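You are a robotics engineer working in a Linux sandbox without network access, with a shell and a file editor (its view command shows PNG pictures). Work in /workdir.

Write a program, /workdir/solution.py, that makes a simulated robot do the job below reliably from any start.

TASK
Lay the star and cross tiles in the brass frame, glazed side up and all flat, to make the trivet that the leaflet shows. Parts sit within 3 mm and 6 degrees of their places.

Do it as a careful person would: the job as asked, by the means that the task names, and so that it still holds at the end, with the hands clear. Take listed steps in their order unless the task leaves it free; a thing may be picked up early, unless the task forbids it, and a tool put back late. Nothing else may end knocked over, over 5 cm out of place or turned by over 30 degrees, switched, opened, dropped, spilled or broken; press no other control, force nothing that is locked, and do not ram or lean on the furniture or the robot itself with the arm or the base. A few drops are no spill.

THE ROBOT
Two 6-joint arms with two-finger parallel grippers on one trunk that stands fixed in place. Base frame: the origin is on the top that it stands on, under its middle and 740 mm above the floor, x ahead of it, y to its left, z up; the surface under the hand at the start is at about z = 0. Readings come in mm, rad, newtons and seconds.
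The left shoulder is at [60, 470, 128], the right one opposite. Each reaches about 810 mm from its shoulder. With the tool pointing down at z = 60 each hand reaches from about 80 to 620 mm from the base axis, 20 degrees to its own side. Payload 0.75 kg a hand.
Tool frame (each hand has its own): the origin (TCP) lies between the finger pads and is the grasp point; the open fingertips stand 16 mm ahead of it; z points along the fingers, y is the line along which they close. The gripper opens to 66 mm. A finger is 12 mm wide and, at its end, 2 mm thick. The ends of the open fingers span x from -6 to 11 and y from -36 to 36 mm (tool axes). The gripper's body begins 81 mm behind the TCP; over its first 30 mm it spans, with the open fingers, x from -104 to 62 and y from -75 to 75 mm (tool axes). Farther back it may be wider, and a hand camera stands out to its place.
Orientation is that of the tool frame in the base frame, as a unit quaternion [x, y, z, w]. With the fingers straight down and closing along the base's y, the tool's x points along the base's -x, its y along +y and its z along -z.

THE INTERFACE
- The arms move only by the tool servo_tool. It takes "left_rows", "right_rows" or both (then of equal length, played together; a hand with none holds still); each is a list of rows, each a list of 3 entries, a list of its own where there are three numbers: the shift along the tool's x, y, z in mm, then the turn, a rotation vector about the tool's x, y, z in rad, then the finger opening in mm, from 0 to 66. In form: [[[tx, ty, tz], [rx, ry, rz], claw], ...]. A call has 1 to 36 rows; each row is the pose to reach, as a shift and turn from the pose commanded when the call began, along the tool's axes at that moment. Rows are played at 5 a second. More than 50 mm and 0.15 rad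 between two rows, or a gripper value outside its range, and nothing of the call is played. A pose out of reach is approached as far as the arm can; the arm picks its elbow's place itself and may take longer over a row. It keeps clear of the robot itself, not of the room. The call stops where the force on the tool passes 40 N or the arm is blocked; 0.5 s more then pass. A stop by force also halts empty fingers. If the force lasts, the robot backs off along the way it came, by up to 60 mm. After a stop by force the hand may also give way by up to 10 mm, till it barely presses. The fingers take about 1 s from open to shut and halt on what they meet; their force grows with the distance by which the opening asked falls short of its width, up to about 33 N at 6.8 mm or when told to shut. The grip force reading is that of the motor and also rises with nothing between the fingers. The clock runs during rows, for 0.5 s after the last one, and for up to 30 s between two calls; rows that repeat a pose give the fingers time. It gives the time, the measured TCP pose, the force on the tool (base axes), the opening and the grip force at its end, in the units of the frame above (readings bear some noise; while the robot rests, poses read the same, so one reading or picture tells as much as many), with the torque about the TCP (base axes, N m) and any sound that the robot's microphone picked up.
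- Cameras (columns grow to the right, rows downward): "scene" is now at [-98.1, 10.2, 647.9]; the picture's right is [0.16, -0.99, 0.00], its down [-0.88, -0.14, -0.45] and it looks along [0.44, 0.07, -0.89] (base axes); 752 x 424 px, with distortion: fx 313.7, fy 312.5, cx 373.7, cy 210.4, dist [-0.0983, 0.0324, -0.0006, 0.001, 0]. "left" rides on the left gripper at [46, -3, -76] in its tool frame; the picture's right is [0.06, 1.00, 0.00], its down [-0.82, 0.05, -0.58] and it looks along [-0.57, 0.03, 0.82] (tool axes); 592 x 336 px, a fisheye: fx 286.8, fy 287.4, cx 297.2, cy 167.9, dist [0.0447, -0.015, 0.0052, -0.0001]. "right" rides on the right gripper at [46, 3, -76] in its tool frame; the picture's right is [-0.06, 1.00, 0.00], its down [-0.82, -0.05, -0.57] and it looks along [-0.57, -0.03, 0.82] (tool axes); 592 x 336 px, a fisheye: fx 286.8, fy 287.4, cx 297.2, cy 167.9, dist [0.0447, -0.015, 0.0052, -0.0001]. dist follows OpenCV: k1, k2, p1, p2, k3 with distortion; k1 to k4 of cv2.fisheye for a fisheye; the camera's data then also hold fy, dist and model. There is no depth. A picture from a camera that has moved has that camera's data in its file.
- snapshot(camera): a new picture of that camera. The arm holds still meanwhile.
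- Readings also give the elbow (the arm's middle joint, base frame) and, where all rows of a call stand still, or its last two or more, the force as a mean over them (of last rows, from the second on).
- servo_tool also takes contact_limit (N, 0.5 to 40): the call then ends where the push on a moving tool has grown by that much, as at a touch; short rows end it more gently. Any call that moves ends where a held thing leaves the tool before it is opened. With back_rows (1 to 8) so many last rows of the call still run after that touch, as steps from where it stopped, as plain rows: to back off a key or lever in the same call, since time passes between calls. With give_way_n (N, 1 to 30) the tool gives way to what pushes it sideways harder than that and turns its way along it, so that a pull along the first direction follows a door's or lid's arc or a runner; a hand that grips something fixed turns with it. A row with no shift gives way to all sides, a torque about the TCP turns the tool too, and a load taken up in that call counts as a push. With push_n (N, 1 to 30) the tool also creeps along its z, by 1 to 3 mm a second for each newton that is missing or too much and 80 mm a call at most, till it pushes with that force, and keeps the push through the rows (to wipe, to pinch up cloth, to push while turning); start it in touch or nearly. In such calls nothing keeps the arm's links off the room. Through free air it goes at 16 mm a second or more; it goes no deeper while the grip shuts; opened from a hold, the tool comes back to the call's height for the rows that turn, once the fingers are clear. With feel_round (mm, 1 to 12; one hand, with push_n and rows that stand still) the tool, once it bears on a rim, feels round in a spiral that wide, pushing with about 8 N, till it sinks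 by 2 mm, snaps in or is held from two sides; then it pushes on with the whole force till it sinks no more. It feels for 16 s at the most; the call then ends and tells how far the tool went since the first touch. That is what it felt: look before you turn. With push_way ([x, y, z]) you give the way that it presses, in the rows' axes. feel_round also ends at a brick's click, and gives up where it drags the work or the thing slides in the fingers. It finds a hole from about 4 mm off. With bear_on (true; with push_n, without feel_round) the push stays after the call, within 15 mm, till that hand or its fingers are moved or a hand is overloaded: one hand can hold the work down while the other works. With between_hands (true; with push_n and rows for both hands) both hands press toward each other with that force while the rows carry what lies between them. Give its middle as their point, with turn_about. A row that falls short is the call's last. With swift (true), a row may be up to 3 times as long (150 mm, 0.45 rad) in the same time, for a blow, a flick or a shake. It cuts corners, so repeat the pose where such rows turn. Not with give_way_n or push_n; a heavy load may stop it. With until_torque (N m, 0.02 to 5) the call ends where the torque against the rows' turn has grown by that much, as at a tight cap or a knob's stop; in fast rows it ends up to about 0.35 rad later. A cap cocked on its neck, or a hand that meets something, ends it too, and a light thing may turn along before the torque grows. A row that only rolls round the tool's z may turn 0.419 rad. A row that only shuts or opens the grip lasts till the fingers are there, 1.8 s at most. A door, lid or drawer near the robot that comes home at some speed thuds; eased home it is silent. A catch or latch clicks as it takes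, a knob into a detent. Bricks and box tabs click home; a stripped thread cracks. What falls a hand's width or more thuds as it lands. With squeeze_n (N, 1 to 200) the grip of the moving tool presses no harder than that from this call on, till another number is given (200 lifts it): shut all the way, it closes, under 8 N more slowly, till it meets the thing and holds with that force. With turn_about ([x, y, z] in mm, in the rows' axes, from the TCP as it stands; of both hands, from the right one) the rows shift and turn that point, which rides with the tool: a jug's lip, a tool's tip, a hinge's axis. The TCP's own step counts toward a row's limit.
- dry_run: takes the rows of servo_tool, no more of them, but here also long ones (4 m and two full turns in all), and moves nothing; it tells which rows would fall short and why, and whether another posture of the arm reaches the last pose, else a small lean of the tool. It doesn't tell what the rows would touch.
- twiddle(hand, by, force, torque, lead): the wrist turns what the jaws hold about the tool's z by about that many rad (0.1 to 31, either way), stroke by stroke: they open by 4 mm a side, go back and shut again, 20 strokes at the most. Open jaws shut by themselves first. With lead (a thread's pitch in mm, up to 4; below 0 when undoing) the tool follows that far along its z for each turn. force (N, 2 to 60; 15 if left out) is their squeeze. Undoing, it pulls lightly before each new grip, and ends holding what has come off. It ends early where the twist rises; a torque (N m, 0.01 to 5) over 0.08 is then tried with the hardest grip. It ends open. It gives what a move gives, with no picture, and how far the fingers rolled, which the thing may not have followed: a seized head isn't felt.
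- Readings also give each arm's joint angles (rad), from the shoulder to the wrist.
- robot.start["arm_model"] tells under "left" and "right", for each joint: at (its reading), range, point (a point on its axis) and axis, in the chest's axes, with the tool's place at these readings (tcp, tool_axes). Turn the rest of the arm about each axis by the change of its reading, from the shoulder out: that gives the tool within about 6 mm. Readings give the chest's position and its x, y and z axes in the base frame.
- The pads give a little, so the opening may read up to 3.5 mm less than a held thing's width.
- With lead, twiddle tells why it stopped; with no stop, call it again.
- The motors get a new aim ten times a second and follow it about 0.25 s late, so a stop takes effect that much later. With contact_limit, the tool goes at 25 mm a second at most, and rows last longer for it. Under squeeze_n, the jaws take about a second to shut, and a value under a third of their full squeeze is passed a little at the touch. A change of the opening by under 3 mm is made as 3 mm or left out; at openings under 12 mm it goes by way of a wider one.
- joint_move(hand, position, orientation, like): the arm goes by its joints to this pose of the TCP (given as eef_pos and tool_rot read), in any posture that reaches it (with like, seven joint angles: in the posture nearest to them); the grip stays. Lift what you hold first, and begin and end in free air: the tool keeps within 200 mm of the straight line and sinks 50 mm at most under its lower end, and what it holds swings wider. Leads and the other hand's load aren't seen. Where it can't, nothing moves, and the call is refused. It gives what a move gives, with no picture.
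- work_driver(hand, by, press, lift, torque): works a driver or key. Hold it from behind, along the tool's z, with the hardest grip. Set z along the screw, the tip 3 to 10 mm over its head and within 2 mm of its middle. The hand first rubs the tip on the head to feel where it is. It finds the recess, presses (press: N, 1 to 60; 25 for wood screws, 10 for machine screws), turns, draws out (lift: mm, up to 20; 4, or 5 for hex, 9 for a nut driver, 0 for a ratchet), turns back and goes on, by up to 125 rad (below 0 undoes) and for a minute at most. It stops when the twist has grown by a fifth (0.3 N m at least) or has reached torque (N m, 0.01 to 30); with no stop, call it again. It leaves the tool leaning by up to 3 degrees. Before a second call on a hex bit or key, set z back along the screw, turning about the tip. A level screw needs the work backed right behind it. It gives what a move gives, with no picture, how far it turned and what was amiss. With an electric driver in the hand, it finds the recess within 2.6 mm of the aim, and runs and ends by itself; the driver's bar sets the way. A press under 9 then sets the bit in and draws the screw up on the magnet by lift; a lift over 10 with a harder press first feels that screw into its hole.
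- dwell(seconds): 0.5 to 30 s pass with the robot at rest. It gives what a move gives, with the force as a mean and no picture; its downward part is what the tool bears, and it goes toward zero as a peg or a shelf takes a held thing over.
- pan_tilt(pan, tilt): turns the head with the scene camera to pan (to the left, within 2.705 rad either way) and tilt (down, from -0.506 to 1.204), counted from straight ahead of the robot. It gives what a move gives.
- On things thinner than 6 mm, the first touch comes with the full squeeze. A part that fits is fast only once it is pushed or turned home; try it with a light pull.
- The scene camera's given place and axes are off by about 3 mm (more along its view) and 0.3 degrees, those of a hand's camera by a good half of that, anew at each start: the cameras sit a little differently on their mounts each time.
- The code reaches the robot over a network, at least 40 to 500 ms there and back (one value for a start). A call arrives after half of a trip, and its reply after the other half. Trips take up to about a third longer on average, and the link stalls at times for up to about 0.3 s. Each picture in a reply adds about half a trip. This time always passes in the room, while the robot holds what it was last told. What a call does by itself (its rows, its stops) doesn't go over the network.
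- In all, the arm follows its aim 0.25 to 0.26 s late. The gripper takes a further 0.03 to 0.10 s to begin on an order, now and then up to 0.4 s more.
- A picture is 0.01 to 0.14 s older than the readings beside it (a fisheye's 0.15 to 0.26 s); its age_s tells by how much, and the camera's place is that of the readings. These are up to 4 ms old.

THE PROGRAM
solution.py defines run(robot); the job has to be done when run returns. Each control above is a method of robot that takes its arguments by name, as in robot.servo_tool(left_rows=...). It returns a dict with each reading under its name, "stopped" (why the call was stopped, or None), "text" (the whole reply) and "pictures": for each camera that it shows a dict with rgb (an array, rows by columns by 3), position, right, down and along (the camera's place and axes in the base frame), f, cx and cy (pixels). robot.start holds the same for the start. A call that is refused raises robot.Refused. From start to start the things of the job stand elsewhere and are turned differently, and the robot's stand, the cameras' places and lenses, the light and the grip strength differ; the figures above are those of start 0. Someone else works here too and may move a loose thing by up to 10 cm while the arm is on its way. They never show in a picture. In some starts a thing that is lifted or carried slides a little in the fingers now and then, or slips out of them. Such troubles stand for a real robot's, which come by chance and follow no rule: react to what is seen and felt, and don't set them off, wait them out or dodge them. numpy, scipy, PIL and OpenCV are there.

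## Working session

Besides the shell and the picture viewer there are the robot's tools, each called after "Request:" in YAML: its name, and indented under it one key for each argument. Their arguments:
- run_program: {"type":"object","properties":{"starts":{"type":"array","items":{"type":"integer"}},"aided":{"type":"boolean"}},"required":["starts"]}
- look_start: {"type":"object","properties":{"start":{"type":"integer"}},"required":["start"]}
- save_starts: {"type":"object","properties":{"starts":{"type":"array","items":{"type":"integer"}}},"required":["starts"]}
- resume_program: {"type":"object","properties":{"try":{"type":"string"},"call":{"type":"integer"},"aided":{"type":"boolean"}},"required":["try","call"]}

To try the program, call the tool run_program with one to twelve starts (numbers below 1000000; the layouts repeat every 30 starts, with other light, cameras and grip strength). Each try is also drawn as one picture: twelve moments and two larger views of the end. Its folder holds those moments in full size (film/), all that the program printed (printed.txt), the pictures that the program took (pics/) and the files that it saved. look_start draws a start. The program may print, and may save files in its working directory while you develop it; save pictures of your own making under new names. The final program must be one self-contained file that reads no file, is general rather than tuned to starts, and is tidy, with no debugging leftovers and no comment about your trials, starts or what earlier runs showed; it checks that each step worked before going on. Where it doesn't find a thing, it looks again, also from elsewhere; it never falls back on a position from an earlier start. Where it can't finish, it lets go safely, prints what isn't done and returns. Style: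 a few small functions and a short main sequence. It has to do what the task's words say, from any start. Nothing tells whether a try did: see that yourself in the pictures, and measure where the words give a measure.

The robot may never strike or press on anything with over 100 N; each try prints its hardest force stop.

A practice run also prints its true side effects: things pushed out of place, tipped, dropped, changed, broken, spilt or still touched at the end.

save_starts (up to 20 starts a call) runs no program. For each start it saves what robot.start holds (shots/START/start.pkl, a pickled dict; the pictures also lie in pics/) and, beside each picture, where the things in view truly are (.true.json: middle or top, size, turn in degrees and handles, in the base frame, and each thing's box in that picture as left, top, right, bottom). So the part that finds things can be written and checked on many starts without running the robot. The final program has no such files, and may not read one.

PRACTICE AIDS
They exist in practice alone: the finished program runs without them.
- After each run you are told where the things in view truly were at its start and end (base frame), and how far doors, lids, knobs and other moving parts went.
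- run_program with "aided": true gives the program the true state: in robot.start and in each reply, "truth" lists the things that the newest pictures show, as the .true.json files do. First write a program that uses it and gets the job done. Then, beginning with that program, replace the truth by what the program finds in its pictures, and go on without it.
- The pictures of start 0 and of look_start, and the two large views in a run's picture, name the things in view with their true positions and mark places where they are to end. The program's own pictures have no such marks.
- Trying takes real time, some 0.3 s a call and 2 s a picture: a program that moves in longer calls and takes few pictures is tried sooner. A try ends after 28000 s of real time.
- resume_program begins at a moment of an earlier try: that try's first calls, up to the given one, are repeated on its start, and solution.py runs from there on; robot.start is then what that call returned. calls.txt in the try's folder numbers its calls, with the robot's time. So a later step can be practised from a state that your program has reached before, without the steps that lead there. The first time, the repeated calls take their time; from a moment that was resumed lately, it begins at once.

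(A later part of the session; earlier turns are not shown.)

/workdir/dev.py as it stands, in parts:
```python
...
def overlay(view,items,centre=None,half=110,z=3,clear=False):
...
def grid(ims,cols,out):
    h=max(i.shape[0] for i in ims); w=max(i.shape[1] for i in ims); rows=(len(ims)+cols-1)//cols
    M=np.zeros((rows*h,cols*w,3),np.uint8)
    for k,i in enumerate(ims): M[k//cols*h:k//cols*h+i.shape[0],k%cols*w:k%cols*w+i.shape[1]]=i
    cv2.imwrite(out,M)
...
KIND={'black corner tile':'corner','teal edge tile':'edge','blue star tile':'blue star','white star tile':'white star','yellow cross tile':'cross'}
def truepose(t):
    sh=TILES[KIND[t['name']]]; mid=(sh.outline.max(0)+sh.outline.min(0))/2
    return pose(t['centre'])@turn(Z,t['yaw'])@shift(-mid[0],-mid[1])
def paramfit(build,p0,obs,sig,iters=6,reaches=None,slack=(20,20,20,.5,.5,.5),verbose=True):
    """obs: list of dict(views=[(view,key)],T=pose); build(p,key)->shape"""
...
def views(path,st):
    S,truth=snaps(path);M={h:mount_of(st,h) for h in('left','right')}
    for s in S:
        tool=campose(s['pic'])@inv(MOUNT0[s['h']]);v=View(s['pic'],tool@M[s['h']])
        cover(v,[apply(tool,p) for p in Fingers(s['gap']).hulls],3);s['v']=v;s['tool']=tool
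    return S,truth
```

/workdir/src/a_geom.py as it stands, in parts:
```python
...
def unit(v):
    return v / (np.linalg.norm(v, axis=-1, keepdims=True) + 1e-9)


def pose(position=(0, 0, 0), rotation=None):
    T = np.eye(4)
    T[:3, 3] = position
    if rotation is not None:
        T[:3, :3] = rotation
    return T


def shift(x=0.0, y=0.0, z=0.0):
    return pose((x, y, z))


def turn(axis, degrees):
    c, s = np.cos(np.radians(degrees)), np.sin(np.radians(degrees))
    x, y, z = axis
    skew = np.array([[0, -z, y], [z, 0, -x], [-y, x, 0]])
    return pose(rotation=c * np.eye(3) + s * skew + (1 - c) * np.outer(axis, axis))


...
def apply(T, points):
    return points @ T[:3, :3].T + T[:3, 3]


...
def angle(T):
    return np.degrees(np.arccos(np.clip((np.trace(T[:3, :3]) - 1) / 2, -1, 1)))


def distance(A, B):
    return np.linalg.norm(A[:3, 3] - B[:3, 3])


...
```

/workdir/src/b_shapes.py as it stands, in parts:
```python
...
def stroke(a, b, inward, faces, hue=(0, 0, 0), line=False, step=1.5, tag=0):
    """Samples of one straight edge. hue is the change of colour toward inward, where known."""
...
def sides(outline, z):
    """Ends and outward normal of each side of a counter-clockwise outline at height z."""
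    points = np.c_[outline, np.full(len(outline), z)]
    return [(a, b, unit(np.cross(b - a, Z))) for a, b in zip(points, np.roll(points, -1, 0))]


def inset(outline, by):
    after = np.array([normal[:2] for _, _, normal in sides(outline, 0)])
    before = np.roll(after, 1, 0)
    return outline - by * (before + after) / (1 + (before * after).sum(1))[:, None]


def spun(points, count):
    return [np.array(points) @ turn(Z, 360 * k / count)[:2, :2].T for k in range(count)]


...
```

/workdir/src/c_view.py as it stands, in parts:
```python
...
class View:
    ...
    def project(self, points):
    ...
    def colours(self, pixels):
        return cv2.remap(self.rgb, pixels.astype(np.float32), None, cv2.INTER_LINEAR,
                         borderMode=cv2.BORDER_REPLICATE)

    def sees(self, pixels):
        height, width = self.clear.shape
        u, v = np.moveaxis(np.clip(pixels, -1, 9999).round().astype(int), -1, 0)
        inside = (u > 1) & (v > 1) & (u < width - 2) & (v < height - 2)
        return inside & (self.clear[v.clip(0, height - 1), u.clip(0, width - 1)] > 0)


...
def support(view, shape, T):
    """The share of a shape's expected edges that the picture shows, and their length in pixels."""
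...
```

View /workdir/v/a.png

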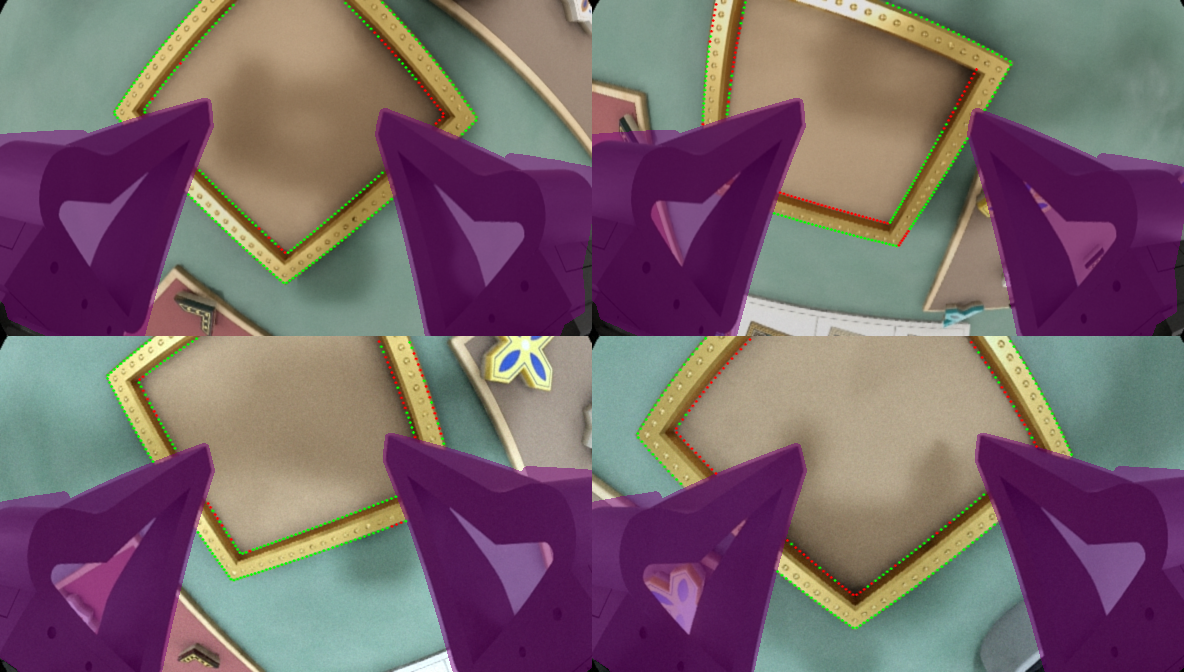

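View /workdir/v/b.png

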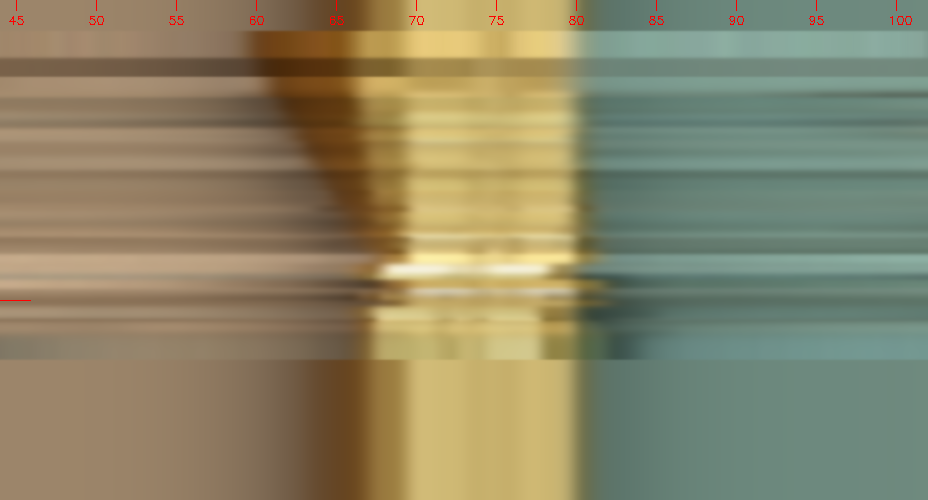

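```bash
cd /workdir; cat > /tmp/a.py <<'E'
exec(open('/workdir/dev.py').read())
sq=np.array([(1,1),(-1,1),(-1,-1),(1,-1.)])
class Fr:
    def __init__(s,p,key=None):
        E=[]
        def ring(h,z,inw,face,hue):
            for a,b,n in sides(sq*h,z): E.append(stroke(a,b,inw(n),(face(n),)*2,hue,step=2*h/45))
        ring(p[0],p[1],lambda n:-n,lambda n:-n,(-.2,.3,1))
        ring(p[2],p[3],lambda n:Z,lambda n:-n,(1,1,.7))
        ring(p[4],p[5],lambda n:n,lambda n:Z,(1,1,.8))
        ring(p[6],p[5],lambda n:-n,lambda n:unit(Z+1.3*n),(1,1,.8))
        ring(80,p[7],lambda n:-n,lambda n:unit(Z*.0-n+0*Z) ,(1,-.5,-.6))
        ring(80,0,lambda n:Z,lambda n:n,(1,0,-1))
        ring(80,p[7],lambda n:Z,lambda n:n,(1,.8,.4))
        s.edges=np.concatenate(E)
    def shown(s,p,e): return np.ones(len(p),bool)
p0=[67.8,9.5,67.8,16,69.5,18.3,78.5,16.8];sh=Fr(p0)
obs=[];data=pickle.load(open('/tmp/framefits.pkl','rb'));V={st:views(f'runs/006_start{st}/log.pkl',st)[0] for st in(0,23)}
for st,h,i,T in data:
    v=[s for s in V[st] if s['h']==h][6+i]['v'];T=fit(v,sh,T,(5,4,3,2,2))
    if support(v,sh,T)[0]>.35: obs.append(dict(views=[(v,0)],T=T))
for st in (1,3,7,8,11,15,19,22,26,29,0,23):
    S,truth=views(f'runs/00{6 if st in(0,23) else 7}_start{st}/log.pkl',st);t=truth[0];T0=pose([*t['centre'][:2],0])@turn(Z,t['yaw'])
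    for s in (S[-25:] if st in(0,23) else S):
        v=s['v']
        if distance(v.place,T0)>260 or support(v,sh,T0)[1]<1100: continue
        c=[fit(v,sh,shift(dx,dy,-3)@T0,(12,8,6,4,3,2),slack=(9,9,3,.05,.05,.05)) for dx in(-6,0,6) for dy in(-6,0,6)]
        T=max(c,key=lambda T:support(v,sh,T)[0])
        if support(v,sh,T)[0]>.4: obs.append(dict(views=[(v,0)],T=T))
print(len(obs))
p=paramfit(Fr,p0,obs,2,10,[3,3,3,2,2,2,2,2,2,2]);sh=Fr(p)
print([round(support(o['views'][0][0],sh,o['T'])[0],2) for o in obs])
grid([overlay(o['views'][0][0],[(sh,o['T'])],(296,100),half=200,z=2)[200:560] for o in obs[3::len(obs)//6][:6]],2,'v/a.png')
pickle.dump([(o['views'][0][0],o['T']) for o in obs[::2]],open('/tmp/frameobs.pkl','wb'))
# rim strip
g=np.stack([*np.meshgrid(np.arange(-82,82,.125),np.arange(64,84,.125)),np.full((160,1312),p[5])],-1);acc=0;ws=0
for o in obs:
    v=o['views'][0][0]
    if distance(v.place,o['T'])>190: continue
    for k in range(4):
        px=v.project(apply(o['T']@turn(Z,90*k),g));w=v.sees(px)[...,None];acc=acc+v.colours(px)*w;ws=ws+w
im=acc/ws;cv2.imwrite('v/b.png',im[:,:,::-1])
from scipy.signal import find_peaks
prof=im[70:95].mean((0,2));x=np.arange(-82,82,.125);m=abs(x)<66
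sp=np.arange(6,10,.005);a=np.array([np.sum((prof[m]-prof[m].mean())*np.exp(2j*np.pi*x[m]/s)) for s in sp]);print(sp[np.argmax(abs(a))],np.angle(a[np.argmax(abs(a))]))
E
time python3 /tmp/a.py
```

```text
94
rms 0.176 
 p [66.65  4.07 66.62 11.87 67.96 14.24 78.17 12.2 ] 
 sd [0.03 0.16 0.03 0.16 0.02 0.15 0.02 0.15]
[np.float64(0.89), np.float64(0.84), np.float64(0.88), np.float64(0.9), np.float64(0.78), np.float64(0.92), np.float64(0.81), np.float64(0.85), np.float64(0.8), np.float64(0.84), np.float64(0.79), np.float64(0.86), np.float64(0.83), np.float64(0.8), np.float64(0.83), np.float64(0.79), np.float64(0.91), np.float64(0.9), np.float64(0.88), np.float64(0.91), np.float64(0.86), np.float64(0.88), np.float64(0.94), np.float64(0.93), np.float64(0.93), np.float64(0.86), np.float64(0.89), np.float64(0.86), np.float64(0.89), np.float64(0.86), np.float64(0.76), np.float64(0.88), np.float64(0.87), np.float64(0.81), np.float64(0.9), np.float64(0.92), np.float64(0.84), np.float64(0.82), np.float64(0.85), np.float64(0.82), np.float64(0.88), np.float64(0.9), np.float64(0.87), np.float64(0.91), np.float64(0.85), np.float64(0.83), np.float64(0.81), np.float64(0.78), np.float64(0.84), np.float64(0.9), np.float64(0.86), np.float64(0.87), np.float64(0.88), np.float64(0.85), np.float64(0.96), np.float64(0.96), np.float64(0.96), np.float64(0.83), np.float64(0.9), np.float64(0.82), np.float64(0.9), np.float64(0.85), np.float64(0.83), np.float64(0.91), np.float64(0.93), np.float64(0.91), np.float64(0.88), np.float64(0.49), np.float64(0.82), np.float64(0.81), np.float64(0.54), np.float64(0.54), np.float64(0.92), np.float64(0.92), np.float64(0.9), np.float64(0.92), np.float64(0.73), np.float64(0.81), np.float64(0.74), np.float64(0.9), np.float64(0.93), np.float64(0.69), np.float64(0.61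), np.float64(0.93), np.float64(0.86), np.float64(0.76), np.float64(0.9), np.float64(0.92), np.float64(0.88), np.float64(0.73), np.float64(0.51), np.float64(0.73), np.float64(0.87), np.float64(0.68)]
7.304999999999972 3.099868007276373[ WARN:0@14.971] global loadsave.cpp:1063 imwrite_ Unsupported depth image for selected encoder is fallbacked to CV_8U.

real	0m16.109s
user	0m13.820s
sys	0m2.086s
```

View /workdir/v/a.png

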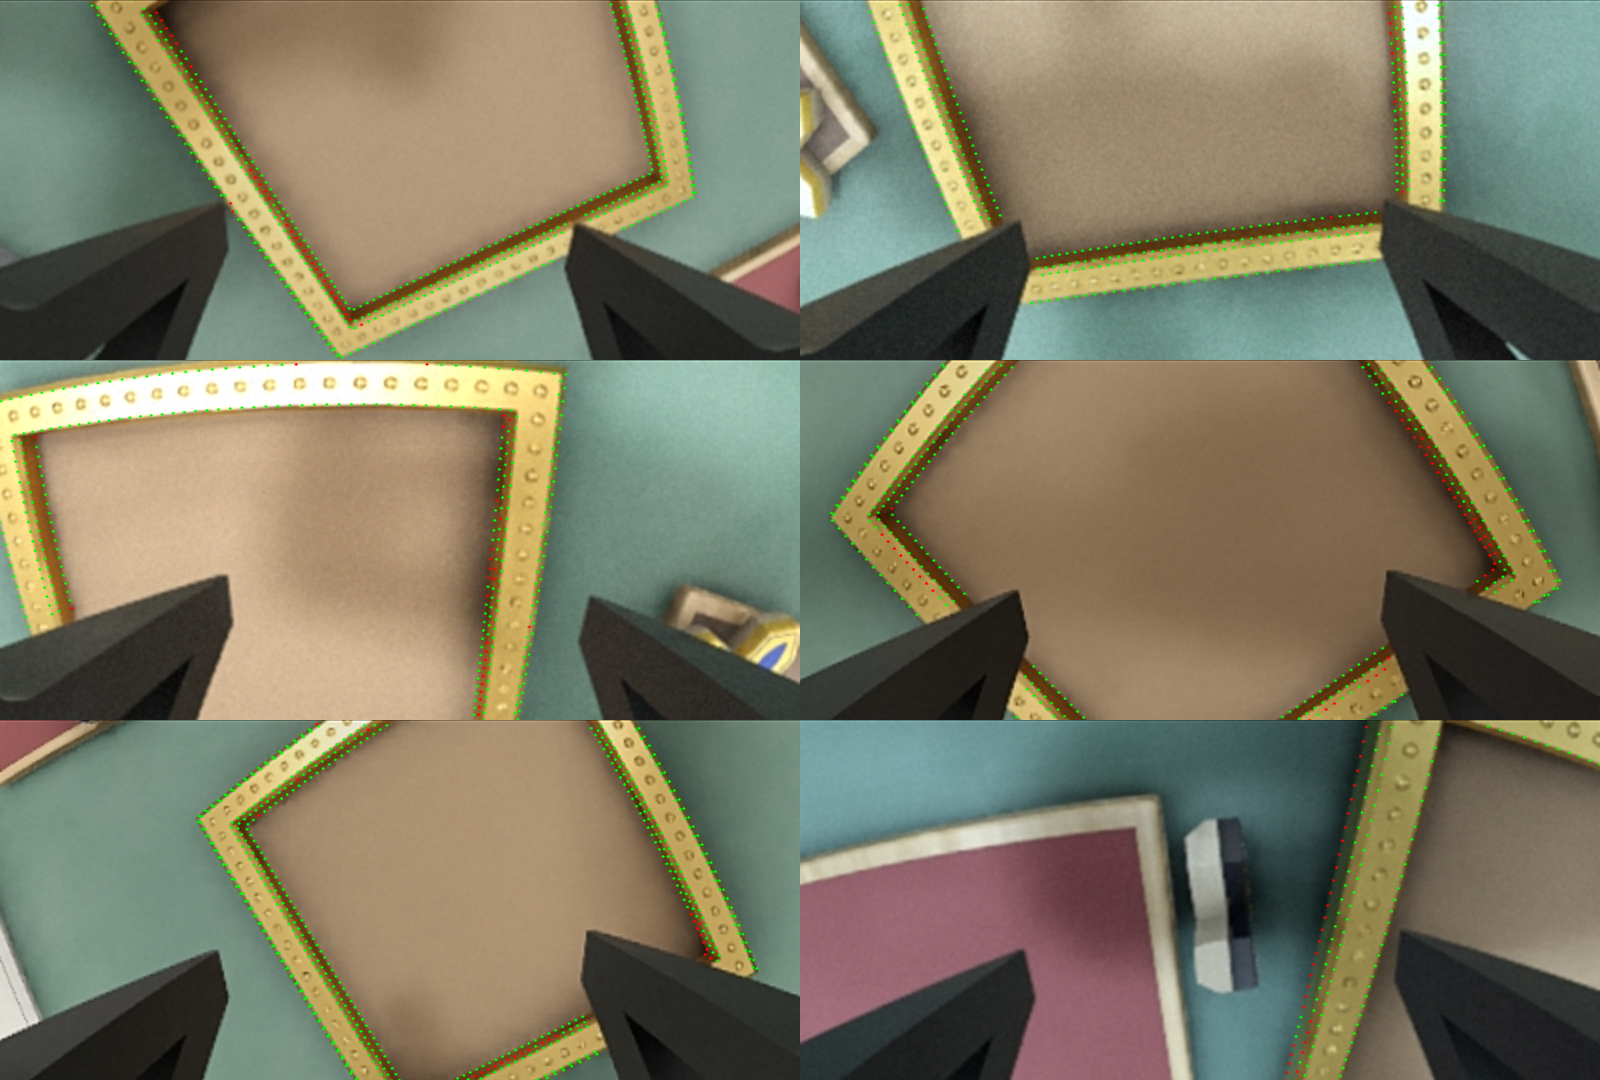

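View /workdir/v/b.png

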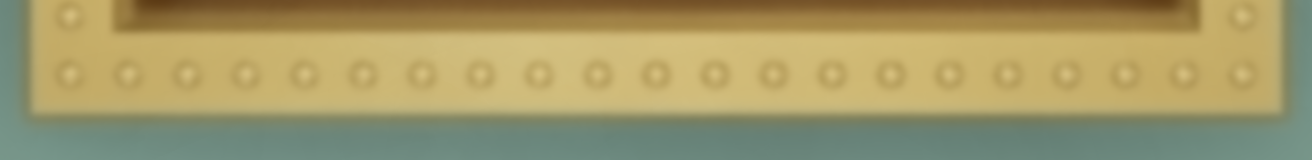

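```bash
cd /workdir
cat > /tmp/b.py <<'E'
exec(open('/workdir/dev.py').read())
obs=[]
for st in (0,23,1,3,7,8,11,15,19,22,26,29):
    S,truth=views(f'runs/00{6 if st in(0,23) else 7}_start{st}/log.pkl',st)
    if st in(0,23):
        done=[]
        for t in truth:
            if 'tile' in t['name'] and t['name'] not in [d['name'] for d in done] and t['centre'][1]>0: done.append(t)
        S=S[-25:]
        for i,s in enumerate(S): s['tile']=done[i//5]
    for s in S:
        t=s['tile']
        if not t or 'tile' not in t['name'] or t['tilt']>0: continue
        sh=TILES[KIND[t['name']]];v=s['v'];T0=truepose(t)
        c=[fit(v,sh,shift(dx,dy,0)@T0,(6,4),slack=(5,5,1,.02,.02,.05)) for dx in range(-12,13,4) for dy in range(-12,13,4)]
        T=fit(v,sh,max(c,key=lambda T:support(v,sh,T)[0]),(4,3,2,2,2),slack=(5,5,5,.05,.05,.05))
        if support(v,sh,T)[0]>.5: obs.append((sh.name,v,T,T0))
pickle.dump(obs,open('/tmp/tileobs.pkl','wb'));print(len(obs))
E
time python3 /tmp/b.py
cat > /tmp/a.py <<'E'
exec(open('/workdir/dev.py').read())
r=33;w=r*(1-.5**.5)
OUT=dict(star=np.vstack(spun([(r,0),(r-w,w)],8)),cross=np.vstack(spun([(w,-w),(r-w,-w),(r,0),(r-w,w)],4)),
 edge=np.array([(-r,0),(r,0),(r-w,w),(w,w),(w,r-w),(0,r),(-w,r-w),(-w,w),(w-r,w)])-(0,w),corner=np.array([(0,0),(r,0),(r-w,w),(w,w),(w,r-w),(0,r)])-w)
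def dot(x,y,rad,n): return np.vstack(spun([(rad,0)],n))+(x,y)
def petal(a,b,h,e,n):
    t=np.linspace(-1,1,n);half=np.c_[(a+b)/2+t*(b-a)/2,-h*(1-t**2)**e];return np.vstack([half[:-1],half[:0:-1]*(1,-1)])
def build(name):
  def f(p,key=None):
    t=object.__new__(Tile);o=OUT[name.split()[-1]];gl=TILES[name].glaze;t.outline=inset(o,.5);E=[]
    def ring(ins,z,fn):
        for (a,b,n),(a0,b0,_) in zip(sides(inset(o,ins),z),sides(o,0)): E.append(fn(a,b,n,np.linalg.norm(b-a)/round(np.linalg.norm(b0-a0)/1.5)))
    ring(p[0],p[1],lambda a,b,n,s:stroke(a,b,Z,(-Z,unit(n-.28*Z)),step=s))
    ring(p[2],p[3],lambda a,b,n,s:stroke(a,b,-n,(Z,n),step=s))
    ring(p[2],p[4],lambda a,b,n,s:stroke(a,b,Z,(n,n),PAINT[gl]-PAINT['clay'],step=s))
    bd={'corner':'yellow','edge':'navy','blue star':'white','white star':'rust','cross':'blue'}[name]
    ring(p[5],7,lambda a,b,n,s:stroke(a,b,-n,(Z,Z),PAINT[bd]-PAINT[gl],line=True,step=s))
    q=p[6:]
    if 'star' in name:
        g,ou,i=('blue','white','yellow') if 'blue' in name else ('white','rust','blue')
        M=[(spun(petal(*q[0:4],9),8),ou,g),(spun(petal(*q[4:7],q[3],6),8),i,ou),([dot(0,0,q[7],24)],ou,g),([dot(0,0,q[8],14)],i,ou),(spun(dot(q[9]*.9239,q[9]*.3827,q[10],6),8),i,g)]
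    elif name=='cross': M=[(spun(petal(*q[0:4],10),4),'blue','yellow'),([dot(0,0,q[4],12)],'white','yellow')]
    elif name=='edge': M=[([spun(petal(*q[0:4],9),4)[1]-(0,w)],'navy','teal'),([dot(q[4]*k,q[5]-w,q[6],6) for k in range(-2,3)],'navy','teal')]
    else: M=[([dot(q[0]+x-w,q[0]+y-w,q[2],6) for x,y in((0,0),(q[1],0),(2*q[1],0),(0,q[1]),(0,2*q[1]))],'yellow','black')]
    for figs,a_,b_ in M:
        for fg in figs:
            for a,b,n in sides(fg,7): E.append(stroke(a,b,-n,(Z,Z),PAINT[a_]-PAINT[b_],step=9))
    t.edges=np.concatenate(E);return t
  return f
obs=pickle.load(open('/tmp/tileobs.pkl','rb'))
for name,q,bi in(('corner',[4.85,7.1,1.35],2.3),('edge',[8.8,25.9,3.7,.75,9.3,5.1,1.35],2.7),('blue star',[7.2,24.5,3.9,.75,11,20.5,1.7,5.9,3.4,17.8,1.5],2.5),('white star',[7.2,24.5,3.9,.75,11,20.5,1.7,5.9,3.4,17.8,1.5],2.5),('cross',[5.3,25.5,3.7,.75,3],2.8)):
    O=[dict(views=[(v,0)],T=T,T0=T0) for n,v,T,T0 in obs if n==name];print(name,len(O))
    p=paramfit(build(name),[1.8,-7,.5,6.7,1.5,bi]+q,O,[1,.3,.001,1,2,1]+[1]*len(q),10,[3,3,2,2,2,2,2,2,2,2],slack=(9,9,9,.1,.1,.1))
    print(' mean dz',np.mean([o['T'][2,3]-o['T0'][2,3] for o in O]).round(2),'support',np.mean([support(o['views'][0][0],build(name)(p),o['T'])[0] for o in O]).round(2))
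E
time python3 /tmp/a.py
```

```text
135
corner 34
rms 0.251 
 p [ 2.43 -6.98  0.5   6.45  1.07  2.58  4.9   7.08  1.28] 
 sd [0.44 0.3  0.   0.06 0.1  0.01 0.02 0.03 0.02]
 mean dz -2.17 support 0.8
edge 41
rms 0.224 
 p [ 2.01 -6.99  0.5   6.56  1.44  2.61  7.67 25.37  3.66  0.88  9.03  4.87  1.19] 
 sd [0.73 0.3  0.   0.04 0.07 0.01 0.13 0.13 0.04 0.07 0.02 0.03 0.02]
 mean dz -0.98 support 0.89
blue star 23
rms 0.226 
 p [ 1.8  -7.    0.5   5.41  1.47  2.53  6.46 24.52  3.83  0.8  10.44 20.58  1.47  5.82  3.23 17.51  1.57] 
 sd [1.   0.3  0.   0.05 0.11 0.02 0.06 0.06 0.02 0.03 0.07 0.07 0.02 0.02 0.03 0.02 0.02]
 mean dz -0.17 support 0.88
white star 19
rms 0.177 
 p [ 1.8  -7.    0.5   6.45 -0.17  2.68  6.68 24.13  3.63  0.81 10.17 20.68  1.47  5.6   3.22 17.4   1.37] 
 sd [1.   0.3  0.   0.04 0.16 0.02 0.06 0.07 0.02 0.03 0.08 0.08 0.02 0.03 0.03 0.03 0.02]
 mean dz 1.03 support 0.91
cross 18
rms 0.199 
 p [ 1.8  -7.    0.5   6.5   1.18  2.6   4.67 25.41  3.63  0.86  2.94] 
 sd [1.   0.3  0.   0.04 0.07 0.01 0.1  0.1  0.03 0.04 0.04]
 mean dz -0.08 support 0.86
real	0m44.142s
user	0m43.236s
sys	0m0.901s

real	0m15.965s
user	0m15.919s
sys	0m0.194s
```

```bash
cd /workdir && ls && wc -l src/*.py dev.py kin.py && cat src/a_geom.py
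```

```text
dev.py
kin.py
mont.py
pics
runs
shots
solution.py
src
start0
v
   73 src/a_geom.py
  139 src/b_shapes.py
  118 src/c_view.py
   78 dev.py
   20 kin.py
  428 total
import itertools

import cv2
import numpy as np
from scipy.spatial.transform import Rotation

X, Y, Z = np.eye(3)


# ---------------------------------------------------------------- poses (4 x 4, mm)

def unit(v):
    return v / (np.linalg.norm(v, axis=-1, keepdims=True) + 1e-9)


def pose(position=(0, 0, 0), rotation=None):
    T = np.eye(4)
    T[:3, 3] = position
    if rotation is not None:
        T[:3, :3] = rotation
    return T


def shift(x=0.0, y=0.0, z=0.0):
    return pose((x, y, z))


def turn(axis, degrees):
    c, s = np.cos(np.radians(degrees)), np.sin(np.radians(degrees))
    x, y, z = axis
    skew = np.array([[0, -z, y], [z, 0, -x], [-y, x, 0]])
    return pose(rotation=c * np.eye(3) + s * skew + (1 - c) * np.outer(axis, axis))


def inv(T):
    return pose(-T[:3, :3].T @ T[:3, 3], T[:3, :3].T)


def apply(T, points):
    return points @ T[:3, :3].T + T[:3, 3]


def rotvec(T):
    return cv2.Rodrigues(np.ascontiguousarray(T[:3, :3]))[0].ravel()


def twist(step):
    """The pose for a shift and a rotation vector."""
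    return pose(step[:3], cv2.Rodrigues(np.array(step[3:], float))[0])


def untwist(T):
    return np.r_[T[:3, 3], rotvec(T)]


def angle(T):
    return np.degrees(np.arccos(np.clip((np.trace(T[:3, :3]) - 1) / 2, -1, 1)))


def distance(A, B):
    return np.linalg.norm(A[:3, 3] - B[:3, 3])


def tilt(T):
    return np.degrees(np.arccos(np.clip(T[2, 2], -1, 1)))


def heading(T):
    return np.degrees(np.arctan2(T[1, 0] - T[0, 1], T[0, 0] + T[1, 1]))


def wrap(degrees, period=360):
    return (degrees + period / 2) % period - period / 2
```

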